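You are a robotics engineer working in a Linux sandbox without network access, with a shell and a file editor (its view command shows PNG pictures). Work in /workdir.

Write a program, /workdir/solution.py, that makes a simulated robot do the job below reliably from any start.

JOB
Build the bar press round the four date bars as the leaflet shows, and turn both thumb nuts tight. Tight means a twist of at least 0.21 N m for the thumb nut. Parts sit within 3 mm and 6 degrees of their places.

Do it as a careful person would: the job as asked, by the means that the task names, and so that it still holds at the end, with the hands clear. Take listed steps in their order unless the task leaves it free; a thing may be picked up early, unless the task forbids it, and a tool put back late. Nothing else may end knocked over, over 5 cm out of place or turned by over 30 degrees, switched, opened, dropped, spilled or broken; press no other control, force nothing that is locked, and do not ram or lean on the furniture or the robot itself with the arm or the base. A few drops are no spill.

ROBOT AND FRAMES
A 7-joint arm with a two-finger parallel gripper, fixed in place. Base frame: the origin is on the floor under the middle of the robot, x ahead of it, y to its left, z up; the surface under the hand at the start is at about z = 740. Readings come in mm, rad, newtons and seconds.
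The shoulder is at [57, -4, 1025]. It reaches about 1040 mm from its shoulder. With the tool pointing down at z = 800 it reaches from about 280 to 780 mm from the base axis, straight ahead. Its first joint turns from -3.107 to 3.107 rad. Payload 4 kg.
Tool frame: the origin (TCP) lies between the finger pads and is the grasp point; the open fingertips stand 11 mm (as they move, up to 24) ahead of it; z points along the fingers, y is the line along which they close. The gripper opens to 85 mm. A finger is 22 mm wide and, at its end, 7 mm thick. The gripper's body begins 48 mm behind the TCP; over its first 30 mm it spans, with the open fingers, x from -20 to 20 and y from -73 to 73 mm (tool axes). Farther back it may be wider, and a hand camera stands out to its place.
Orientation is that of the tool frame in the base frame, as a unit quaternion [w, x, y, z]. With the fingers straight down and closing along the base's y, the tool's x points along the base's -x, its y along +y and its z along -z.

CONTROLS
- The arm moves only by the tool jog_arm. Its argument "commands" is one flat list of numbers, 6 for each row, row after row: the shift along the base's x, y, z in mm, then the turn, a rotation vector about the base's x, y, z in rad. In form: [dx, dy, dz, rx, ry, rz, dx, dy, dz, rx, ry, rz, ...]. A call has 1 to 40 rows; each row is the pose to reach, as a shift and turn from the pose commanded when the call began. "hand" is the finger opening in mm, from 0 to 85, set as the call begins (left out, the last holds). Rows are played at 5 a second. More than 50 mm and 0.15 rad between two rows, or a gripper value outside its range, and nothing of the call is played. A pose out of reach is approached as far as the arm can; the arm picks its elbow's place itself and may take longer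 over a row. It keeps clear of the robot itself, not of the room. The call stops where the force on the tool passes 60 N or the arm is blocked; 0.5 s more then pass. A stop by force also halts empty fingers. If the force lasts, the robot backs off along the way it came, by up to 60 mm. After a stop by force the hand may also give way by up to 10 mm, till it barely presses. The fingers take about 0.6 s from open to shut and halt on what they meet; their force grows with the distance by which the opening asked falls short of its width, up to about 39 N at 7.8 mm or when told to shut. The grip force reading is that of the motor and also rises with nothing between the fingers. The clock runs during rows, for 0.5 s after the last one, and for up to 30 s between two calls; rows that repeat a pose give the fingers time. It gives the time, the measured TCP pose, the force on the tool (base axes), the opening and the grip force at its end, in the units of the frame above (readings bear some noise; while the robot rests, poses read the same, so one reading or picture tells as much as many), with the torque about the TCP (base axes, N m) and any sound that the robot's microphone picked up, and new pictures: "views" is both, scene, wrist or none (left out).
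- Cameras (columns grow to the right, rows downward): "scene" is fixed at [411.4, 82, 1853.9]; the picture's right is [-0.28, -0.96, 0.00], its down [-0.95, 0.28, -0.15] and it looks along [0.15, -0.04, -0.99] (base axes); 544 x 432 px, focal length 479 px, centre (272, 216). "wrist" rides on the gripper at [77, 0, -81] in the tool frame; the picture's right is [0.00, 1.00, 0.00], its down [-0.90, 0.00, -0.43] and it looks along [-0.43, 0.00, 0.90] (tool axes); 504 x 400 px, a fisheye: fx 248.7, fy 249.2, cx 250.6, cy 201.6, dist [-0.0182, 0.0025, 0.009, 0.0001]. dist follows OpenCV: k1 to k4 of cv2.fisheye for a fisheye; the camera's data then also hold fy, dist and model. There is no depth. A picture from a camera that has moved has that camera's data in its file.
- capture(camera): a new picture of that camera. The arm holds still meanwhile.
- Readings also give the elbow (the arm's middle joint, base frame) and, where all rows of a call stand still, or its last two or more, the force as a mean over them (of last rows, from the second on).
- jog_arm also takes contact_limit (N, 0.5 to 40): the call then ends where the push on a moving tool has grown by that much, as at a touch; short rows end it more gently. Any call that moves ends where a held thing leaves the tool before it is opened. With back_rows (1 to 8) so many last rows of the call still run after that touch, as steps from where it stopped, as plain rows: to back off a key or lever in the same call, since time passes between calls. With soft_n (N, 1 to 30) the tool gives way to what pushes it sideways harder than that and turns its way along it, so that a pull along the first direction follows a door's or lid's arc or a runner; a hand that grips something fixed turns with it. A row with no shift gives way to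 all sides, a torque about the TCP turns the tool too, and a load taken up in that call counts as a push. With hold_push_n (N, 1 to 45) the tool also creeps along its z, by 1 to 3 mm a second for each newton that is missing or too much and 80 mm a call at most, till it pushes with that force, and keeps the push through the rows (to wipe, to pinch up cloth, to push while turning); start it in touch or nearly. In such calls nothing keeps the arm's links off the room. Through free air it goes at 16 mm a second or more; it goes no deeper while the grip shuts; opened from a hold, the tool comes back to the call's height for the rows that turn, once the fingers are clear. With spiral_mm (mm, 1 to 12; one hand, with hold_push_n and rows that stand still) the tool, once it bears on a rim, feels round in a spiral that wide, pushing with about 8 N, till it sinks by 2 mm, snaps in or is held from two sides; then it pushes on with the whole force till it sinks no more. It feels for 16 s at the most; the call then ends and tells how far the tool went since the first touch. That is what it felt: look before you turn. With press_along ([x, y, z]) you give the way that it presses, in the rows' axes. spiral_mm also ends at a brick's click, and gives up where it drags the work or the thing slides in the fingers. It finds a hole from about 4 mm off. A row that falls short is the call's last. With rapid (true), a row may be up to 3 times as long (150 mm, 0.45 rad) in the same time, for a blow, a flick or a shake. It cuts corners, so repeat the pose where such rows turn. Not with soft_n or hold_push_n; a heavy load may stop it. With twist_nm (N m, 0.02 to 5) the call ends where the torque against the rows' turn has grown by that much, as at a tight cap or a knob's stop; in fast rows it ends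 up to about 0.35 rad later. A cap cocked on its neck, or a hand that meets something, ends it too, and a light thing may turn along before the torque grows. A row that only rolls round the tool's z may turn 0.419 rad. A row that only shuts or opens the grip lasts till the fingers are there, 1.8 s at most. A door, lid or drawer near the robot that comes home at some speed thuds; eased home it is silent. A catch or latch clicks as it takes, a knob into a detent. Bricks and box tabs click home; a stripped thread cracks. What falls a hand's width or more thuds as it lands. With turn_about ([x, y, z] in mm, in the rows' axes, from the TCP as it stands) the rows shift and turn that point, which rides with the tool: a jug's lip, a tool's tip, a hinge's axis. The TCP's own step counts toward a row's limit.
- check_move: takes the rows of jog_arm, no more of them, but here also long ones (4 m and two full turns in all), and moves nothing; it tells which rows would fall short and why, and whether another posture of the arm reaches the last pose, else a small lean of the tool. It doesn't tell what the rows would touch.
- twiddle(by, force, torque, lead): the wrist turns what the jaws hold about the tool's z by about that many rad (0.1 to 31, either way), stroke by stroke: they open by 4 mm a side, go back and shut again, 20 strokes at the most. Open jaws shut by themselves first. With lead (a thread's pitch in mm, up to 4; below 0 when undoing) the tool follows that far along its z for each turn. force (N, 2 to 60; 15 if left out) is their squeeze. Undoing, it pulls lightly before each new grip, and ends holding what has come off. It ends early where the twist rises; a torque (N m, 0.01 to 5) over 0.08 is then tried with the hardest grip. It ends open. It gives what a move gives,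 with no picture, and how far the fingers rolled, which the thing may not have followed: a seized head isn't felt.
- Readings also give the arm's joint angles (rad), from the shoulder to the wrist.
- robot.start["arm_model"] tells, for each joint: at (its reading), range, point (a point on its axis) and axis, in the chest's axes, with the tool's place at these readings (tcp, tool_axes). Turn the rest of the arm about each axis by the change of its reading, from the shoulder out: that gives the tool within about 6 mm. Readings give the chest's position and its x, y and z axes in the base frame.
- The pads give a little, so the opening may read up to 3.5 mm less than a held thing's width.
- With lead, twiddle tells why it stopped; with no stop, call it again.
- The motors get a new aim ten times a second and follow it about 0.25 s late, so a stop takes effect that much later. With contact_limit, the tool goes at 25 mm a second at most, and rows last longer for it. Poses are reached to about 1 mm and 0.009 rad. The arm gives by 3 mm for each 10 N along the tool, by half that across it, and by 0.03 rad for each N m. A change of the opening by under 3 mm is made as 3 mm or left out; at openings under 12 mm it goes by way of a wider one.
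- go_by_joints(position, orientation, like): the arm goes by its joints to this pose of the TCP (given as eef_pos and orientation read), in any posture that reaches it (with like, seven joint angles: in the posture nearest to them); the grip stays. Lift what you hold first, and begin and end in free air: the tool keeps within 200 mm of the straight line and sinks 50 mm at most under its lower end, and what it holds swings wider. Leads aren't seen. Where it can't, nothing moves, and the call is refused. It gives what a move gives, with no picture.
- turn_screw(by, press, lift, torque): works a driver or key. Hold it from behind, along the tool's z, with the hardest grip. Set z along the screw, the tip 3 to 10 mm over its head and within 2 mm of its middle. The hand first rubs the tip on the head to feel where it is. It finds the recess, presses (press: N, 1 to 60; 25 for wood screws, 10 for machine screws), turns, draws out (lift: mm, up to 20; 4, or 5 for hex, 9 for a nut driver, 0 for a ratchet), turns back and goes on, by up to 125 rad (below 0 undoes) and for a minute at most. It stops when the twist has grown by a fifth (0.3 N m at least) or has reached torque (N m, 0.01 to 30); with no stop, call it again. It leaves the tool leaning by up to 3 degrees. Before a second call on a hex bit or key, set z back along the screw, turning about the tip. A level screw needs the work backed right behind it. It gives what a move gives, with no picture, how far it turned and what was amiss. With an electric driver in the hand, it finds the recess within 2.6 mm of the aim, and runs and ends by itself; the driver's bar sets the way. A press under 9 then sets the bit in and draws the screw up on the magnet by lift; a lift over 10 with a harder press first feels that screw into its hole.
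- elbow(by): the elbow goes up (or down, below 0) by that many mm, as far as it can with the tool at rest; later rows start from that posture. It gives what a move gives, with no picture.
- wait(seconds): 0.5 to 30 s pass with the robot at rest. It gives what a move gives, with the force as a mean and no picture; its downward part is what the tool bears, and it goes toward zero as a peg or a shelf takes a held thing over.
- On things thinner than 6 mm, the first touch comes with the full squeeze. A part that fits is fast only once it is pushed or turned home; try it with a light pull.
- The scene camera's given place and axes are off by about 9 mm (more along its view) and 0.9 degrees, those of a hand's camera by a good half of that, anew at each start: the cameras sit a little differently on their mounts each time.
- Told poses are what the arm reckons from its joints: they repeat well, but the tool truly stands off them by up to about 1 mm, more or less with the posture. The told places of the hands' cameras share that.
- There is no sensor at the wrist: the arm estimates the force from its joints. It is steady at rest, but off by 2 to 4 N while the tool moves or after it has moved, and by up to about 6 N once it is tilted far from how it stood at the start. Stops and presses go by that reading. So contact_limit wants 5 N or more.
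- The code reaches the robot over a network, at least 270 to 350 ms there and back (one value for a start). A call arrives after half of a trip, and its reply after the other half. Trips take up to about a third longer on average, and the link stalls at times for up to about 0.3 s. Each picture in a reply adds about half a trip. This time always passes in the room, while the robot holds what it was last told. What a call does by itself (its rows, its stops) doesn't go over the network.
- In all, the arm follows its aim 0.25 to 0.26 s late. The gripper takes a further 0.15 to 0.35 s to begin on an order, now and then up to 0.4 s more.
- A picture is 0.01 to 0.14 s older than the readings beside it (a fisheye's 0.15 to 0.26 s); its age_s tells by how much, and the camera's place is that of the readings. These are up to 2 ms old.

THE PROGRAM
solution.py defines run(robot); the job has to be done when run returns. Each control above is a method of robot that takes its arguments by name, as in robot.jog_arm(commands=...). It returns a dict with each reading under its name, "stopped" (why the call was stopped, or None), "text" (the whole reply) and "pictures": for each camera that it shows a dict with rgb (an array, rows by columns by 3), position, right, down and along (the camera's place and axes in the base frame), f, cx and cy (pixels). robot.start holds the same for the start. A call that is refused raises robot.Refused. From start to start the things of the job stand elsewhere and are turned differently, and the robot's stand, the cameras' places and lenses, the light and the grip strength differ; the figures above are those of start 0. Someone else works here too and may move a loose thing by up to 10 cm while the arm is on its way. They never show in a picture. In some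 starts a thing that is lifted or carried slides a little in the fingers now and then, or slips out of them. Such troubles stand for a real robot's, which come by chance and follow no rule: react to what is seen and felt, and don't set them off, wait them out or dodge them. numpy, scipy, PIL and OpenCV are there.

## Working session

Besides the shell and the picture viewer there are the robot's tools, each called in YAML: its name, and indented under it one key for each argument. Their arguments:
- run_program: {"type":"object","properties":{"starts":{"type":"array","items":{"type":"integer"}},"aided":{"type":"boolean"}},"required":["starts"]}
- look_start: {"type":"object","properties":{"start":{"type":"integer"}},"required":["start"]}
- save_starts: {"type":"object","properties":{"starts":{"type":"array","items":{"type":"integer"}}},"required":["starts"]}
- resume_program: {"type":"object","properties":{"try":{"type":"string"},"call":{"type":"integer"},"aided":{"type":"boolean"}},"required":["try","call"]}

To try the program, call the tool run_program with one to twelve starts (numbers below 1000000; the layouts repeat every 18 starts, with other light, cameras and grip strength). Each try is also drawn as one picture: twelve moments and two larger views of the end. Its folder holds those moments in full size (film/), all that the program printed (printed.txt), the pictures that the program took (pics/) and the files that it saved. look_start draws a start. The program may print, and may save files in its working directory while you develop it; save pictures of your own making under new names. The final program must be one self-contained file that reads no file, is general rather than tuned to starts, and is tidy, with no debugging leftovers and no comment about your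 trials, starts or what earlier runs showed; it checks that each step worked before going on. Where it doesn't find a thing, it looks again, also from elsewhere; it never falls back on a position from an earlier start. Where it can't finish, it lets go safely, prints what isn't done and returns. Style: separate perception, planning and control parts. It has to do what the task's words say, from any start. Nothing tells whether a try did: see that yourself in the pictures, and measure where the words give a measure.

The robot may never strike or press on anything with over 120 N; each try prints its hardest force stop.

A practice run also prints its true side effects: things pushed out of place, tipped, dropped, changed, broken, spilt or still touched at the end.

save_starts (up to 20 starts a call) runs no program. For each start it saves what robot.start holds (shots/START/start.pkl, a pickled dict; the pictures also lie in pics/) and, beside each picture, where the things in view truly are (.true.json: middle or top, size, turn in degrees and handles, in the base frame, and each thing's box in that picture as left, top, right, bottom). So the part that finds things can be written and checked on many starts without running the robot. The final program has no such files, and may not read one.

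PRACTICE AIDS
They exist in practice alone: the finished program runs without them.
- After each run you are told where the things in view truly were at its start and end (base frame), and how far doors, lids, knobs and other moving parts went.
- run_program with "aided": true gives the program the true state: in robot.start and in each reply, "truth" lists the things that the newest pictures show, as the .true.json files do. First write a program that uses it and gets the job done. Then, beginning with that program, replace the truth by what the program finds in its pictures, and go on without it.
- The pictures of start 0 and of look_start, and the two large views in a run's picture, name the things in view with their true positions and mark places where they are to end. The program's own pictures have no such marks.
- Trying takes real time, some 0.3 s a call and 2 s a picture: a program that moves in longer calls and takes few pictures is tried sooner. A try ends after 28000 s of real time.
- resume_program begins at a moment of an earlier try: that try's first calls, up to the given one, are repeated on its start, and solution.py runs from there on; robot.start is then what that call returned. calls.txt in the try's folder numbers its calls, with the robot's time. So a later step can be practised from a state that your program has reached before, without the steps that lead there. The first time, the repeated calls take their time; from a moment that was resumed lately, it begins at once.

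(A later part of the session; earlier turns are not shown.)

```bash
cd /workdir; ls; wc -l src/*.py dev/dbg.py; cat src/60_job.py
```

```text
dev
mk.sh
mont.py
nn.sh
pics
pr.sh
runs
shots
solution.py
src
start0
tmp
   131 src/10_geometry.py
   167 src/20_models.py
   103 src/30_camera.py
   169 src/31_fit.py
   417 src/32_find.py
   422 src/40_plan.py
   116 src/50_arm.py
   423 src/60_job.py
   112 dev/dbg.py
  2060 total
# ======================================================================================================
# Control: the job
# ======================================================================================================

ATTEMPTS = 16
SAFE_RIGHT_LIMIT = -430.0  # as far as the arm goes to the right before it has seen the table
THREAD_PITCH = 1.25
NUT_TRAVEL = 6.3  # from where the thread takes to safely above the spacer
TIGHT = 0.28  # N m; well over the twist that is asked for


class Unfinished(Exception):
    """The job can't be taken any further."""


class Builder:
    def __init__(self, robot):
        self.arm = Arm(robot)
        self.scene = None
        self.setbacks = 0  # since the last part went in
        self.held = None  # the part in the hand
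        self.pick = None  # the pick that took it
        self.grip = None  # its place in the tool's frame, as last measured

    # Looking

    def survey(self, again):
        options = {} if self.held else {"hand": 85}
        limit = self.scene.right_limit if self.scene else SAFE_RIGHT_LIMIT
        return [self.arm.look_from(tool, **options) for tool in survey_poses(self.arm.camera, again, limit)]

    def get_bearings(self):
        """Finds the table, the base and the parts, and the camera's true place on the hand."""
        camera = self.arm.camera
        for again in range(4):
            views = self.survey(again)
            camera.balance(views)
            self.scene = scene = find_scene(views)
            if scene is None:
                continue
            round_base = [self.arm.look_from(tool) for tool in calibration_poses(camera, scene.base)]
            scene.base = calibrate(camera, scene.base, round_base + nearest_views(views, scene.base, 3))
            if scene.base.score > 0.5:
                scene.mats = [fit([mat], views, spread_of(4, 0.1, 0, 2))[0] for mat in scene.mats]
                scene.find_loose(views)
                return
            camera.mount = camera.told_mount
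        raise Unfinished("the base wasn't found")

    def take_stock(self):
        """Looks the whole table over again."""
        for again in range(3):
            views = self.survey(self.setbacks + again)
            if self.scene.find_press(views):
                if not self.held:
                    base = self.scene.base
                    yaw = handier_yaw(base.centre, heading(base.place[:3, 1]))
                    self.count_in(self.next_shape(), within_reach(tool_pose(base.centre, yaw)))
                    self.scene.find_loose(views, self.next_shape())
                    self.arm.skyline = self.scene.skyline
                return
        raise Unfinished("the press wasn't found again")

    def study(self, part):
        """Looks at a loose part from both sides and fits it anew."""
        views = [self.arm.look_from(tool, hand=60) for tool in study_poses(self.scene, part)]
        self.update(part, self.scene.settle(part, views, 4, self.others(part), toppled=True))
        return views

    def others(self, part):
        return [thing for thing in self.scene.things if thing is not part]

    @staticmethod
    def update(part, fitted):
        if fitted.score < FOUND:
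            raise Trouble(f"the {part.shape.name} isn't where it was")
        part.place, part.score = fitted.place, fitted.score

    # Taking and putting down

    def plan(self, part):
        pick = plan_pick(self.scene, part)
        if pick is None:
            raise Trouble(f"there is no way to take the {part.shape.name}")
        return pick

    def take(self, part):
        """Looks at the part, takes it and lifts it."""
        arm = self.arm
        views = self.study(part)
        for _ in range(3):
            pick = self.plan(part)
            back = (part.top + 10 - apply(pick.tool, Z * finger_reach(pick.opening))[2]) / -pick.tool[2, 2]
            before = pick.tool @ pose(-Z * min(back, 50))
            arm.travel(before, hand=pick.opening)
            if not arm.feel(before, 8, 8, look=True):
                raise Trouble(f"something is in the way above the {part.shape.name}")
            planned = Thing(part.shape, part.place)
            self.update(part, self.scene.settle(part, views + [arm.view()], 2, self.others(part)))
            if fit([part], [arm.view()], spread_of(1, 1, 1, 1), self.others(part))[0].score < FOUND:
                raise Trouble(f"the {part.shape.name} was moved")
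            shift, turn = misfit(part, planned.place)
            if shift < 3 and turn < 5 * DEG:
                break
        goal = closest_equal(part, planned.place) @ inverse(planned.place) @ pick.tool
        if not arm.feel(goal, 3, 6) and arm.error(goal) > 4:
            arm.move(before)
            raise Trouble(f"the fingers didn't get round the {part.shape.name}")
        if part.top - apply(goal, Z * finger_reach(pick.handling.width))[2] < 5:
            self.skim(pick)
        arm.set_hand(pick.handling.shut)
        self.scene.loose.remove(part)
        arm.skyline = self.scene.skyline
        off = inverse(arm.tool) @ goal
        pick.grip = pose(off[:3, 3] * (1, 0, 1), rotation_vector(off) * Y) @ pick.grip
        self.held, self.pick, self.grip = part, pick, pick.grip
        arm.load = apply(pick.grip, part.shape.skin)
        self.check_hold()
        arm.move(shifted(arm.tool, 20 * Z), 5)
        self.check_hold()
        arm.rise()
        self.check_hold()

    def skim(self, pick):
        """Feels for the ground beside a thin part, so that the fingertips will just slide on it as they shut."""
        arm, growth = self.arm, finger_reach(pick.handling.width) - finger_reach(pick.opening)
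        arm.feel(shifted(arm.tool, -9 * Z), 0.5, 6)
        arm.move(shifted(arm.tool, Z * max(0, growth - 1.2)), 1)

    def holds_something(self):
        """Whether the fingers are held apart. Soft food hardly does that, so in doubt it is looked for."""
        handling = self.pick.handling
        if handling.squeeze:
            return self.arm.gap > handling.shut + 0.3 or self.refit_hold(self.arm.view())[0]
        return self.arm.gap > 1.5

    def check_hold(self):
        if not (self.holds_something() and -3.5 < self.arm.gap - self.pick.handling.width < 3):
            raise Trouble(f"the {self.held.shape.name} isn't held as it should be (opening {self.arm.gap:.1f} mm)")

    def refit_hold(self, view):
        """Fits the held part in the view. Tells whether it shows there, and whether it has slid in the fingers."""
        fitted, slid = fit_held(self.held.shape, self.pick.grip, view, self.scene.press)
        if fitted.score < 0.3:
            return False, False
        self.grip = inverse(view.tool) @ fitted.place
        self.held.place, self.arm.load = fitted.place, apply(self.grip, self.held.shape.skin)
        if slid:
            self.pick.grip = self.grip
        return True, slid

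    def measure_hold(self, view):
        """Makes sure that the part is still held, and how. Tells whether it has slid in the fingers."""
        self.check_hold()
        shows, slid = self.refit_hold(view)
        if not shows:
            raise Trouble(f"the {self.held.shape.name} doesn't show in the hand")
        return slid

    def forget_hold(self):
        self.held, self.arm.load = None, np.zeros((0, 3))

    def let_go(self):
        """Opens the hand and draws it back."""
        arm, part = self.arm, self.held
        arm.set_hand(release_opening(self.pick.handling))
        part.place = arm.tool @ self.grip
        self.forget_hold()
        if tilt(arm.tool @ DOWN) > 30 * DEG:
            arm.move(arm.tool @ pose(-45 * Z), 8)
        arm.skyline = max(arm.skyline, part.top)
        arm.rise()

    def put_aside(self):
        """Puts the held part down on a free place, as near to upright as the hold allows."""
        arm, scene, part, handling = self.arm, self.scene, self.held, self.pick.handling
        for up in (Z if self.pick.up is None else self.pick.up, upward_axis(DOWN @ self.grip)):
            place = spare_place(scene, part.shape, self.grip, handling.width, up)
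            if place is not None:
                break
        else:
            raise Unfinished(f"there is no room to put the {part.shape.name} down")
        self.refit_hold(arm.look_from(place @ inverse(self.grip)))
        if self.holds_something() and arm.feel(shifted(place, 10 * Z) @ inverse(self.grip), 8, 8, look=True):
            self.refit_hold(arm.view())
            if arm.feel(shifted(place, 3 * Z) @ inverse(self.grip), 3, 8):
                arm.feel(shifted(arm.tool, -Z * (2 if handling.squeeze else 8)), 0.5, 5)
        if not self.holds_something():
            raise Trouble(f"the {part.shape.name} has left the hand")
        self.let_go()
        scene.loose.append(right_way_up(scene.rested(part)))

    def free_hand(self):
        if self.held and self.holds_something():
            self.put_aside()
        self.forget_hold()

    def withdraw(self):
        """Leaves the hand empty and clear of everything."""
        try:
            self.free_hand()
        except (Trouble, Unfinished):
            if self.holds_something():
                self.arm.feel(shifted(self.arm.tool, -Z * (apply(self.arm.tool, self.arm.load)[:, 2].min() - TABLE_Z)), 5)
                self.let_go()
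        self.arm.rise()

    # Building

    def over_seat(self):
        """Brings the held part above its seat and looks at both. Gives the seat, in the base's frame, and the drop."""
        arm, scene, shape = self.arm, self.scene, self.held.shape
        for _ in range(4):
            _, seat, drop = best_seat(Room(scene), shape, self.grip, free_seats(scene, shape))
            if seat is None or (shape is NUT and (tilt(self.grip @ DOWN) > 4 * DEG or abs(self.grip[0, 3]) > 2.5)):
                break
            before = scene.base.place
            view = arm.look_from(seat @ inverse(self.grip))
            slid = self.measure_hold(view)
            if not scene.follow_press([view], spread_of(3, 0.3, 0.1, 1.5), [self.held]):
                self.take_stock()
            elif misfit(scene.base, before)[0] < 8 and not slid:
                return inverse(before) @ seat, drop
        return None, None

    def tool_for(self, seat, height, offset=(0, 0, 0)):
        """The tool's pose that holds the part at this height over the seat."""
        return shifted(self.scene.base.place @ seat, offset + Z * height) @ inverse(self.grip)

    def height_over(self, seat):
        return (inverse(self.scene.base.place @ seat) @ self.arm.tool @ self.grip)[2, 3]

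    def aim(self, seat, offset):
        """Measures the held part against the press from a little above the rim, and brings it down to the rim.

        The joints have some play, so every step goes downward.
        """
        arm, rim = self.arm, self.pick.handling.rim
        for _ in range(3):
            arm.feel(self.tool_for(seat, rim + 12), 8, 8, look=True)
            view = arm.view()
            slid = self.measure_hold(view)
            if not self.scene.follow_press([view], spread_of(1.5, 0.3, 0.1, 0.7), [self.held]):
                raise Trouble("the press was moved")
            if not slid:
                break
        arm.feel(self.tool_for(seat, rim + 3, offset), 3, 8)

    def lower(self, seat, drop, offset):
        """Lowers the held part from the rim to this height over its seat. Tells whether it got there."""
        arm, shape, rim = self.arm, self.held.shape, self.pick.handling.rim
        if not arm.feel(self.tool_for(seat, max(drop, rim - 6), offset), 1, 8):
            if shape in (SPACER, BEAM):
                arm.jog([[0] * 6] * 2, hold_push_n=8, spiral_mm=3)
            if self.height_over(seat) > rim - 3.5:
                return False
        if shape in (WALL, PLATE, BEAM) and self.measure_hold(arm.view()):
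            return False  # one end has caught and turned it in the fingers
        arm.feel(shifted(arm.tool, -Z * (self.height_over(seat) - (drop or -4))), 1.5, 8)
        return self.height_over(seat) < max(drop + 2.5, min(rim - 9.5, 8))

    def insert(self, seat, drop):
        """Puts the held part into its seat, trying round about where it catches on the rim."""
        arm, shape = self.arm, self.held.shape
        for offset in [np.zeros(3)] + retry_offsets(shape, self.scene.base.place @ seat):
            self.aim(seat, offset)
            if self.lower(seat, drop, offset):
                return
            arm.move(shifted(arm.tool, Z * (self.pick.handling.rim + 20 - self.height_over(seat))), 5)
        raise Trouble(f"the {shape.name} doesn't go in")

    def count_in(self, shape, tool):
        """Looks at the free seats for this kind of part from above, and counts what sits there to the press."""
        scene, before = self.scene, len(self.scene.built)
        views = [self.arm.look_from(tool) for tool in pair_of_poses(tool)]
        guesses = [Thing(shape, seat) for seat in free_seats(scene, shape)]
        scene.follow_press(views, spread_of(1.5, 0.3, 0.1, 0.7), guesses)
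        for seat in free_seats(scene, shape):
            part = scene.seated(shape, seat, views)
            if part is not None:
                scene.built.append(part)
        return len(scene.built) > before

    def build_in(self, shape):
        """Takes one part of this kind and builds it in, or sets it up so that it can be."""
        parts = sorted((thing for thing in self.scene.loose if thing.shape is shape),
                       key=lambda thing: np.linalg.norm(thing.centre - SHOULDER) + 500 * tilt(thing.place))
        if not parts:
            raise Trouble(f"no {shape.name} is to be seen")
        self.take(parts[self.setbacks // 2 % len(parts)])
        seat, drop = self.over_seat() if self.pick.up is None else (None, None)
        if seat is None:
            return self.put_aside()
        if shape is NUT:
            self.start_nut(seat)
        else:
            self.insert(seat, drop)
            if shape is WALL:  # its pins leave it some play, which the cells can do with
                self.arm.move(shifted(self.arm.tool, -1.8 * (self.scene.base.place @ seat)[:3, 1]), 1)
            self.let_go()
        if not self.count_in(shape, self.arm.tool):
            raise Trouble(f"the {shape.name} doesn't sit in its place")

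    def pull_base_near(self):
        """Draws the base closer by its near stud if the far one is out of reach."""
        arm, scene = self.arm, self.scene
        pull = pull_needed(scene)
        if not pull.any():
            return
        stud = min((apply(scene.base.place, (x, 0, STUD_TOP - 22)) for x in (-STUD_X, STUD_X)),
                   key=lambda point: np.linalg.norm(point - SHOULDER))
        tool = tool_pose(stud, heading(pull) + np.pi / 2)
        if scene.follow_press([arm.look_from(tool, hand=40)], spread_of(3, 0.3, 0.1, 1.5)) and arm.feel(tool, 5):
            arm.set_hand(0)
            arm.move(shifted(arm.tool, pull), 2)
            arm.set_hand(40)
            scene.move_press(shifted(scene.base.place, pull))
        arm.rise(look=True)
        if not scene.follow_press([arm.view()], spread_of(4, 0.3, 0.1, 3)):
            self.take_stock()

    # The nuts

    def touch_down(self, seat, offset):
        """Lowers the held nut onto its stud. Gives the height at which it touches."""
        self.arm.feel(self.tool_for(seat, self.pick.handling.rim - 6, offset), 0.5, 6)
        return self.arm.tool[2, 3]

    def start_nut(self, seat):
        """Sets the held nut on its stud and runs it down till it nearly bears."""
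        arm, rim = self.arm, self.pick.handling.rim
        beside = 2.5 * arm.tool[:3, 1]
        self.aim(seat, beside)
        stud_top = self.touch_down(seat, beside)
        for offset in retry_offsets(NUT, seat):
            arm.move(self.tool_for(seat, rim + 15), 5)
            self.aim(seat, offset)
            if self.touch_down(seat, offset) > stud_top - 1.3:
                arm.jog([[0] * 6] * 2, hold_push_n=8, spiral_mm=2)
                arm.jog([[0] * 6] * 4, hold_push_n=2)
            if arm.tool[2, 3] < stud_top - 1.3:
                break
        else:
            raise Trouble("the nut doesn't go onto the stud")
        self.forget_hold()
        self.run_down(NUT_TRAVEL, 15)

    def run_down(self, way, squeeze):
        """Turns the nut between the fingers down by this many mm, or till it is tight. Tells whether it is."""
        arm, left, stop = self.arm, way / THREAD_PITCH * 2 * np.pi, ""
        while left > 0.5 and not stop:
            reply = arm.twiddle(by=min(left, 31), lead=THREAD_PITCH, torque=TIGHT, force=squeeze)
            left -= max(reply["fingers rolled"], 1)
            stop = reply["stopped"] or ""
        arm.rise()
        return "rose to the torque" in stop

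    def tighten(self):
        """Turns the two nuts down in turn, a little at a time, so that the beam stays level."""
        arm, scene = self.arm, self.scene
        nuts = [thing for thing in scene.built if thing.shape is NUT]
        tight = 0
        for nut in 14 * nuts:
            yaw = middle_yaw(nut.centre)
            views = [arm.look_from(tool, hand=42) for tool in pair_of_poses(arm.above(tool_pose(nut.centre, yaw)))[::-1]]
            if not scene.follow_press(views, spread_of(3, 0.3, 0.1, 1.5)):
                self.take_stock()
                continue
            nut.place = fit([nut], views, spread_of(0.3, 3, 0.1, 0), scene.press)[0].place
            arm.feel(tool_pose(nut.place[:3, 3] + Z * (HANDLING[NUT].tip + finger_reach(29)), yaw), 4, 8)
            tight = tight + 1 if self.run_down(0.5, 60) else 0
            if tight == 4:
                if any(nut.place[2, 3] > TABLE_Z + SEAT_HEIGHTS[NUT] + 3.5 for nut in nuts):
                    raise Unfinished("a nut is tight before it is home")
                return True
        raise Unfinished("the nuts don't get tight")

    # The whole job

    def missing(self):
        """The kinds of the parts that aren't built in yet, in the leaflet's order."""
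        built = [thing.shape for thing in self.scene.built] if self.scene else []
        return [shape for shape, count in PARTS.items() for _ in range(count - built.count(shape))]

    def next_shape(self):
        return next(iter(self.missing()), None)

    def step(self, upset):
        """Takes the job one step further. Tells whether that was the last."""
        if upset:
            self.free_hand()
            self.take_stock()
        if not self.missing():
            return self.tighten()
        self.build_in(self.next_shape())
        return False

    def build(self):
        self.arm.unfold()
        self.get_bearings()
        self.pull_base_near()
        done = upset = False
        while not done:
            if self.setbacks >= ATTEMPTS:
                raise Unfinished("too many attempts have failed")
            before = len(self.missing())
            try:
                done, upset = self.step(upset), False
            except Trouble as trouble:
                print(f"{trouble}; looking again")
                upset = True
            self.setbacks = 0 if len(self.missing()) < before else self.setbacks + 1


def run(robot):
    builder = Builder(robot)
    try:
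        builder.build()
        print("The press is built and both nuts are tight.")
    except (Unfinished, Trouble) as reason:
        left = ", ".join(shape.name for shape in builder.missing()) or "nothing"
        print(f"Not finished: {reason}. The press isn't screwed down. Not built in: {left}.")
    builder.withdraw()
```

```bash
cd /workdir; cat src/40_plan.py
```

```text
# ======================================================================================================
# Planning
# ======================================================================================================

DOWN = pose(turn=Y * np.pi)
SHOULDER = np.array([60.0, 0.0, 1025.0])
WRIST_LENGTH = 310.0
UPPER_ARM, FOREARM = 420.0, 314.0
EASY_REACH, FULL_REACH = 712.0, 724.0  # from the shoulder to the wrist
HEADROOM = 14.0  # between the highest thing and the travelling hand or its load
WIDEST = 80.0  # that the fingers can take
LEAFLET_SLOPE = 60 * DEG


@dataclass
class Handling:
    """How a kind of part is held and put in."""
    width: float  # between the pads
    tip: float  # the fingertips' height over its foot
    offsets: tuple  # where along it the fingers may take it
    rim: float  # the height over its seat at which it enters
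    squeeze: float = 0.0  # by how much soft food is squeezed; hard parts get the full grip

    @property
    def shut(self):
        return self.width - self.squeeze if self.squeeze else 0.0


HANDLING = {
    WALL: Handling(16, 4, (0, 17.5, -17.5, 35, -35), 15),
    PLATE: Handling(4, 12.5, (0, 6, -6, 12, -12, 22, -22), 28),
    BAR: Handling(27, 8, (0, 6, -6, 12, -12, 18, -18), 32, squeeze=1.1),
    BLOCK: Handling(18, 14.5, (0, 8, -8), 12),
    BEAM: Handling(28, 2.5, (0, 20, -20, 35, -35), 37),
    SPACER: Handling(22, 2, (0,), 23),
    NUT: Handling(29, 4.7, (0,), 11),
}
FLOOR = BASE_TOP + 0.7
SEAT_HEIGHTS = {WALL: FLOOR, PLATE: FLOOR, BAR: FLOOR, BLOCK: FLOOR + 20, BEAM: FLOOR + 54, SPACER: FLOOR + 68,
                NUT: FLOOR + 80.3}


def all_seats(scene, shape):
    """The places of this kind of part in the press; plates and cells go by the walls as they stand."""
    base, height = scene.base.place, SEAT_HEIGHTS[shape]
    if shape is WALL:
        return [base @ pose((0, -PIN_Y, height)), base @ pose((0, PIN_Y, height), Z * np.pi)]
    if shape is BEAM:
        return [base @ pose(Z * height)]
    if shape in (SPACER, NUT):
        return [base @ pose((x, 0, height)) for x in (-STUD_X, STUD_X)]
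    right, left = sorted((inverse(base) @ wall.place for wall in scene.built if wall.shape is WALL),
                         key=lambda wall: wall[1, 3])
    seats = []
    for x in GROOVES if shape is PLATE else CELLS:
        one, two = apply(right, (x, 8, 28)), apply(left, (-x, 8, 28))
        seats.append(base @ pose((*(one + two)[:2] / 2, height), Z * heading(two - one)))
    return seats


def free_seats(scene, shape):
    taken = [thing.place[:2, 3] for thing in scene.built if thing.shape is shape]
    return [seat for seat in all_seats(scene, shape) if all(np.linalg.norm(seat[:2, 3] - t) > 12 for t in taken)]


def lean_and_yaw(tool):
    """Splits the tool's turn into a yaw of the tool pointing down and a lean that follows it."""
    lean = turn_between(-Z, tool[:3, 2])
    return lean, heading((pose(turn=-lean) @ tool @ DOWN)[:3, 0])


def tool_pose(position, yaw, lean=(0, 0, 0)):
    return pose(position, lean) @ pose(turn=Z * yaw) @ DOWN


def middle_yaw(position):
    """The yaw at which the last joint stands in the middle of its range."""
    return np.pi + heading(position - SHOULDER)


def handier_yaw(position, yaw):
    """This yaw or its opposite, whichever leaves the last joint more room."""
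    return min((yaw, yaw + np.pi), key=lambda yaw: abs(wrap(yaw - middle_yaw(position))))


def wrist_offset(tool):
    return apply(tool, -WRIST_LENGTH * Z) - SHOULDER


def within_reach(tool):
    """The pose, leaning as far as it must for the arm to reach it with ease."""
    while np.linalg.norm(wrist_offset(tool)) > EASY_REACH and tool[2, 2] < -0.5:
        axis = unit(np.cross(tool[:3, 2], wrist_offset(tool)))
        tool = nudged(tool, pose(tool[:3, 3]), np.array([0, 0, 0, *axis * 0.01]))
    return tool


def wrist_angles(tool):
    """The angles of the last three joints with the elbow straight up, in degrees."""
    wrist = wrist_offset(tool)
    reach = np.linalg.norm(wrist)
    bent = np.arccos(np.clip((reach ** 2 + FOREARM ** 2 - UPPER_ARM ** 2) / (2 * reach * FOREARM), -1, 1))
    forearm = pose(turn=Z * heading(wrist)) @ pose(turn=Y * (np.arccos(wrist[2] / reach) + bent))
    turn = (inverse(forearm) @ tool)[:3, :3]
    return np.array([heading(turn[:, 2]), np.arccos(np.clip(turn[2, 2], -1, 1)), heading(turn[2])]) / DEG


def posture_cost(tool):
    wrist = wrist_offset(tool)
    swivel, bend, turn = 0, 0, abs(wrap(lean_and_yaw(tool)[1] - middle_yaw(tool[:3, 3]))) / DEG
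    if tilt(tool @ DOWN) > 30 * DEG:
        swivel, bend, turn = np.abs(wrist_angles(tool))
    if np.linalg.norm(wrist) > FULL_REACH or np.hypot(*wrist[:2]) < 240 or swivel > 90 or bend > 108 or turn > 155:
        return np.inf
    strain = 0.3 * max(0, np.linalg.norm(wrist) - EASY_REACH) + 0.1 * max(0, swivel - 60)
    return strain + 0.01 * turn + 0.1 * max(0, turn - 115)


@functools.lru_cache(maxsize=None)
def hand_points(gap):
    spacings = [10] + 2 * [4, 6, 8, 8] + [20, 30, 12]
    return np.vstack([solid.surface(spacing) for solid, spacing in zip(gripper(gap) + WRIST, spacings)])


class Room:
    """What the hand has to keep clear of."""

    def __init__(self, scene, without=None):
        self.scene = scene
        supports = scene.mats + scene.racks
        self.solids = [(solid, 2.0 if thing in supports else 5.0)
                       for thing in scene.things if thing is not without for solid in thing.solids()]
        self.middles = np.array([solid.place[:3, 3] for solid, _ in self.solids])
        self.radii = np.array([np.linalg.norm(solid.half) for solid, _ in self.solids])

    def crowding(self, points):
        """0 if the points are well clear, more the tighter it gets, and infinite where they touch."""
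        height = points[:, 2] - TABLE_Z
        leaflet = height * np.cos(LEAFLET_SLOPE) - (points[:, 0] - self.scene.high[0] + 10) * np.sin(LEAFLET_SLOPE)
        gaps = [(height.min(), 2.0), (leaflet.min(), 8.0), (points[:, 1].min() - self.scene.right_limit, 8.0)]
        points = points[height < STUD_TOP + 15]
        if len(points):
            outside = np.maximum(0, np.maximum(points.min(0) - self.middles, self.middles - points.max(0)))
            near = np.flatnonzero(np.linalg.norm(outside, axis=1) < self.radii + 5)
            gaps += [(self.solids[k][0].distance(points).min(), self.solids[k][1]) for k in near]
        if min(gap for gap, _ in gaps) < 0.8:
            return np.inf
        return sum(0.5 * max(0, wanted - gap) ** 2 for gap, wanted in gaps)

    def cost(self, tool, gap, way=Z):
        """How hard it is for the hand to stand there with this opening, coming from that way."""
        cost = posture_cost(tool)
        for back in (0, 20) if np.isfinite(cost) else ():
            cost += self.crowding(apply(shifted(tool, back * way), hand_points(round(gap))))
        return cost


@dataclass
class Pick:
    tool: np.ndarray
    opening: float
    grip: np.ndarray  # the part's place in the tool's frame once it is held
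    handling: Handling
    cost: float
    up: np.ndarray = None  # if the part is only taken to be put down again: which of its axes is to point up then


def release_opening(handling):
    return min(85, max(handling.width + 6, 13))


def best_seat(room, shape, grip, seats):
    """The cost and the place of the seat that is best reached with this grip. Soft food is let go above it."""
    handling = HANDLING[shape]
    options = [(np.inf, None, None)]
    goals = [(seat, goal) for seat in seats for goal in shape.equals(seat)]
    for seat, goal in sorted(goals, key=lambda pair: posture_cost(pair[1] @ inverse(grip)))[:8]:
        for more in (0, 2, 4) if shape is BAR else (0,):
            drop = handling.rim - handling.tip + 2.5 + more if shape is BAR else 0
            tool = shifted(goal, drop * Z) @ inverse(grip)
            cost = room.cost(tool, release_opening(handling)) + 2 * more
            cost += posture_cost(shifted(tool, Z * (handling.rim + 5 - drop))) + 0.2 * tilt(tool @ DOWN) / DEG
            options.append((cost, goal, drop))
    return min(options, key=lambda option: option[0])


def retry_offsets(shape, seat):
    """Offsets from the seat to try in turn, first along the line on which this kind of part has the least play."""
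    axes = (Y, X) if shape is PLATE else (X, Y)
    step = 1.2 if shape.colour == "brown" else 0.8
    return [np.zeros(3)] + [seat[:3, :3] @ (side * step * axis) for axis in axes for side in (1, -1)]


def grasps(shape):
    """The tool's poses in the part's frame that hold it, each with a cost, cheapest first."""
    handling = HANDLING[shape]
    pitches = (0, 8, -8, 16, -16, 24, -24) if shape.turns <= 2 else (0, 10, -10)
    options = []
    for yaw, offset, pitch, higher in itertools.product(np.arange(max(2, shape.turns)) * 2 * np.pi / max(2, shape.turns),
                                                        handling.offsets, pitches, (0, 2, 4, 7)):
        tip = pose((offset, 0, handling.tip + higher), Z * yaw) @ pose(turn=Y * pitch * DEG) @ DOWN
        cost = 0.3 * abs(offset) + abs(pitch) * (3 if shape.turns > 2 else 0.25) + 1.5 * higher
        options.append((cost, tip @ pose(-Z * finger_reach(handling.width))))
    return sorted(options, key=lambda option: option[0])


def best_approach(room, tool, handling, rolls):
    """The cost, pose and opening for taking hold there. Rolled fingers set the part straight as they shut."""
    pads = tool @ pose(Z * (finger_reach(handling.width) - 6))
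    best = (np.inf, None, None)
    for roll, spare in itertools.product(rolls, (18, 12, 8)):
        rolled = nudged(tool, pads, np.array([0, 0, 0, roll * DEG, 0, 0]))
        opening = min(85, handling.width + spare + abs(roll) / 3)
        cost = 0.7 * abs(roll) + 0.04 * (18 - spare) ** 2 + 0.1 * tilt(rolled @ DOWN) / DEG
        if cost + posture_cost(rolled) < best[0]:
            way = -rolled[:3, 2]
            cost += room.cost(rolled, opening, way)
            cost += room.crowding(apply(rolled, hand_points(round(handling.width + 2))))
            best = min(best, (cost, rolled, opening), key=lambda option: option[0])
    return best


def plan_upright_pick(scene, part, seats):
    """The best way to take an upright part so that it can go into one of the seats, or None."""
    room, handling, best = Room(scene, part), HANDLING[part.shape], None
    for cost, grasp in grasps(part.shape):
        if best and cost > best.cost - 0.5:
            break
        taking, tool, opening = best_approach(room, part.place @ grasp, handling, (0, 5, -5, 10, -10, 15, -15, 20, -20))
        cost += taking
        if np.isfinite(cost):
            cost += best_seat(room, part.shape, inverse(grasp), seats)[0]
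        if cost < (best.cost if best else np.inf):
            best = Pick(tool, opening, inverse(grasp), handling, cost)
    return best


def turns_needed(shape, up):
    """How often a part that lies with this axis of its own upward has yet to be taken and turned by a quarter.

    A hand can only turn a part about the line along which it closes, so long parts go by way of standing on end.
    """
    axis = np.argmax(np.abs(up))
    if axis == 2:
        return 2 if shape in ONE_WAY_UP and up[2] < 0 else 0
    return 2 if shape.size[0] > WIDEST and axis == 1 or shape is BLOCK and axis == 0 else 1


def pinched(shape, tip):
    """What lies between the pads with the fingertips there, in the part's frame: its area and its ends along y."""
    pads = apply(tip, np.stack(np.meshgrid(np.arange(-10.5, 11), 0, np.arange(-29.5, 0)), -1).reshape(-1, 3))
    axis, inside, ends = tip[:3, 1], False, [np.inf, -np.inf]
    for solid in shape.solids:
        middle, half = (solid.place[:3, 3] - tip[:3, 3]) @ axis, abs(solid.half @ axis)
        touched = solid.distance(pads + middle * axis) < 0
        if touched.any():
            inside, ends = inside | touched, [min(ends[0], middle - half), max(ends[1], middle + half)]
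    return np.sum(inside), ends


def any_grasps(part):
    """The ways to pinch a part however it lies: each with a cost, the width, and the tool's pose in the part's frame."""
    shape, up = part.shape, part.place[2, :3]
    level = unit(np.cross(up, Z) + 1e-6 * X)
    axes = [X, Y, Z] if shape.turns <= 2 else [level] if abs(up[2]) < 0.98 else circle(8)[:4]
    for axis in [axis for axis in axes if abs(axis @ up) < 0.77]:
        rise = unit(up - axis * (axis @ up))
        floor = (shape.skin @ rise).min() + 1
        offsets = (0,) if shape.turns > 2 or abs(axis[0]) > 0.5 else (0, 0.2, -0.2, 0.35, -0.35)
        for pitch, offset, deep, higher in itertools.product((0, 10, -10, 20, -20, 35, -35, 45, -45, 55, -55), offsets,
                                                             (7, 3, -1), (0, 4, 9, 15)):
            along = -pose(turn=axis * pitch * DEG)[:3, :3] @ rise
            tip = shape.centre + offset * shape.size[0] * X + deep * along
            tip = tip + rise * (higher + max(0, floor + 11 * abs(np.sin(pitch * DEG)) - tip @ rise))
            tip = pose(tip, np.column_stack([np.cross(axis, along), axis, along]))
            area, (one, other) = pinched(shape, tip)
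            if area >= 5 and other - one <= WIDEST:
                cost = 40 / np.sqrt(area) + 25 * (area < 25) + 0.2 * abs(offset) * shape.size[0] + 0.3 * higher
                grasp = tip @ pose((0, (one + other) / 2, -finger_reach(other - one)))
                yield cost, other - one, grasp
                yield cost, other - one, grasp @ pose(turn=Z * np.pi)


def laid_down(shape, grip, width, up):
    """The place on z = 0 of the held part with this axis upward; it lies higher where the hand is in the way."""
    place = shape.resting(turn_between(up, Z) if up[2] > -0.5 else X * np.pi)
    drop = max(0, 1.5 - apply(place @ inverse(grip), hand_points(round(width)))[:, 2].min())
    return shifted(place, drop * Z), drop


def plan_turn_over(scene, part):
    """The way to take a part that can't be built in as it lies which leaves it best off when put down, or None."""
    room, shape, options = Room(scene, part), part.shape, []
    for cost, width, grasp in any_grasps(part):
        across = Z if abs(grasp[2, 1]) < 0.5 else X
        for up in [side * axis for side in (1, -1) for axis in (across, np.cross(across, grasp[:3, 1]))]:
            lean = np.arccos(np.clip(-up @ grasp[:3, 2], -1, 1)) / DEG
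            if lean < 92:
                strain = 0.15 * lean + 0.3 * max(0, lean - 58)
                options.append((cost + strain + 60 * turns_needed(shape, up), width, grasp, up))
    best = None
    for cost, width, grasp, up in sorted(options, key=lambda option: option[0]):
        if best and cost > best.cost - 2:
            break
        handling = Handling(width, 0, (0,), 0, HANDLING[shape].squeeze)
        taking, tool, opening = best_approach(room, part.place @ grasp, handling, (0,))
        if np.isfinite(taking):
            place, drop = laid_down(shape, inverse(grasp), width, up)
            palm = apply(grasp, hand_points(round(opening)))
            clear = min(solid.distance(palm).min() for solid in shape.solids) > 2
            if clear and drop <= (0 if abs(up[0]) > 0.5 else 5) and (not best or cost + taking + 2 * drop < best.cost):
                best = Pick(tool, opening, inverse(grasp), handling, cost + taking + 2 * drop, up)
    return best


def plan_pick(scene, part):
    """The best way to take the part: if it can be, so that it goes straight into the press. Or None."""
    upright = tilt(part.place) < 35 * DEG
    return upright and plan_upright_pick(scene, part, free_seats(scene, part.shape)) or plan_turn_over(scene, part)


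def spare_places(scene, shape, grip, width, up):
    """The free and flat places on which the held part can be put down with this axis upward, handiest first."""
    room, rest = Room(scene), laid_down(shape, grip, width, up)[0]
    outline = apply(rest, shape.skin[::3]) * (1, 1, 0)
    outline = outline + (25 if abs(up[0]) > 0.5 else 12) * unit(outline)
    grid = np.meshgrid(*[np.arange(low + 50, high - 40, 20) for low, high in zip(scene.low, scene.high)], 0)
    options = []
    for spot, yaw in itertools.product(np.stack(grid, -1).reshape(-1, 3), np.arange(12) * np.pi / 6):
        place = pose(spot, Z * yaw)
        points = apply(place, outline)
        edge = min((points[:, :2] - scene.low).min(), (scene.high - points[:, :2]).min())
        cost = posture_cost(shifted(place, Z * TABLE_Z) @ rest @ inverse(grip))
        cost += 0.03 * abs(np.linalg.norm((spot - SHOULDER)[:2]) - 470) + 0.1 * max(0, 70 - edge)
        if edge > 10 and np.isfinite(cost):
            options.append((cost, place, points))
    for _, place, points in sorted(options, key=lambda option: option[0]):
        ground = scene.ground(points, scene.mats + scene.racks + [scene.base])
        if np.ptp(ground) < 1 and ground[0] < TABLE_Z + MAT.size[2] + 1 and room.crowding(points + Z * (ground[0] + 9)) < 1:
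            place = shifted(place, Z * ground[0]) @ rest
            tool = place @ inverse(grip)
            if room.cost(tool, min(85, width + 18), -tool[:3, 2]) + posture_cost(raised(tool, load=apply(grip, shape.skin))) < 15:
                yield place


def spare_place(scene, shape, grip, width, up):
    """A place to put the held part down, if possible one from which it can be taken a step further. Or None."""
    places = list(itertools.islice(spare_places(scene, shape, grip, width, up), 0, 60, 5))
    for place in places:
        pick = plan_pick(scene, right_way_up(Thing(shape, place)))
        if pick and (pick.up is None or turns_needed(shape, pick.up) < turns_needed(shape, up)):
            return place
    return places[0] if places else None


def raised(tool, skyline=TABLE_Z + STUD_TOP, load=np.zeros((0, 3))):
    """The pose, as high as it must be for the hand and these points of its load to pass over the skyline."""
    lowest = apply(tool, np.vstack([load, hand_points(40)]))[:, 2].min()
    return shifted(tool, Z * max(0, skyline + HEADROOM - lowest))


def camera_at(camera, position, yaw, pitch=0.0):
    """The tool's pose that puts the camera there; the pitch swings its view from the fingers outward."""
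    tool = tool_pose((0, 0, 0), yaw) @ pose(turn=Y * pitch)
    for _ in range(3):
        tool = within_reach(shifted(tool, position - apply(tool, camera.mount[:3, 3])))
    return tool


def left_of(limit, tool):
    """The pose, shifted as far as it must be for the hand and the wrist to stay to the left of this y."""
    return shifted(tool, Y * max(0, limit + 20 - apply(tool, hand_points(85))[:, 1].min()))


def survey_poses(camera, again, limit):
    """Views that together show the table; they differ each time that it is looked over again."""
    shift = np.array([35 * np.sin(2.1 * again), 35 * np.sin(1.3 * again), TABLE_Z + 320 - 30 * (again % 2)])
    spots = [(490, 120), (490, 380), (690, 360), (720, 120), (720, -120), (690, -340), (490, -340), (490, -120)]
    return [left_of(limit, camera_at(camera, (x, y, 0) + shift, np.pi)) for x, y in spots]


def calibration_poses(camera, base):
    """Views of the base from all round, with the tool leaning this way and that."""
    top = apply(base.place, Z * BASE_TOP)
    poses = []
    for yaw, pitch, height in ((-130, 22, 230), (-70, -8, 215), (-40, 28, 200), (0, 5, 260), (40, 28, 200),
                               (70, -8, 215), (130, 22, 230)):
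        yaw = middle_yaw(top) + yaw * DEG
        sight = (tool_pose((0, 0, 0), yaw) @ pose(turn=Y * (pitch + 14) * DEG) @ camera.mount)[:3, 2]
        tool = camera_at(camera, top + sight * height / sight[2], yaw, pitch * DEG)
        poses.append(within_reach(raised(tool)))
    return poses


def study_poses(scene, part):
    """Two views of a loose part, one from either side."""
    along = part.place[:3, 0] if abs(part.place[2, 0]) < 0.7 else part.place[:3, 2]
    yaw = heading(along) if part.shape.turns <= 2 else middle_yaw(part.centre)
    over = raised(tool_pose(part.centre, handier_yaw(part.centre, yaw)), scene.skyline)
    room, chosen = Room(scene), []
    for side in (-1, 1):
        poses = [left_of(scene.right_limit, raised(within_reach(over @ pose((-15, side * by, 0))), scene.skyline))
                 for by in (60, 30, 0, -25)]
        clear = [tool for tool in poses if room.crowding(apply(tool, hand_points(60))) < 5]
        chosen.append((clear or poses[2:])[0])
    return chosen


def pair_of_poses(tool):
    """This pose and one that looks at the same spot from more straight above."""
    return tool, within_reach(shifted(tool, -60 * unit(tool[:3, 0] * (1, 1, 0))))


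def pull_needed(scene):
    """The shift of the base that brings its far stud within the reach of a hand that points straight down."""
    studs = [tool_pose(seat[:3, 3] + Z * (HANDLING[NUT].rim + 35), 0) for seat in all_seats(scene, NUT)]
    far = max((wrist_offset(tool) for tool in studs), key=np.linalg.norm)
    if np.linalg.norm(far) < FULL_REACH - 2:
        return np.zeros(3)
    return -unit(far * (1, 1, 0)) * min(40, np.linalg.norm(far) - EASY_REACH)
```

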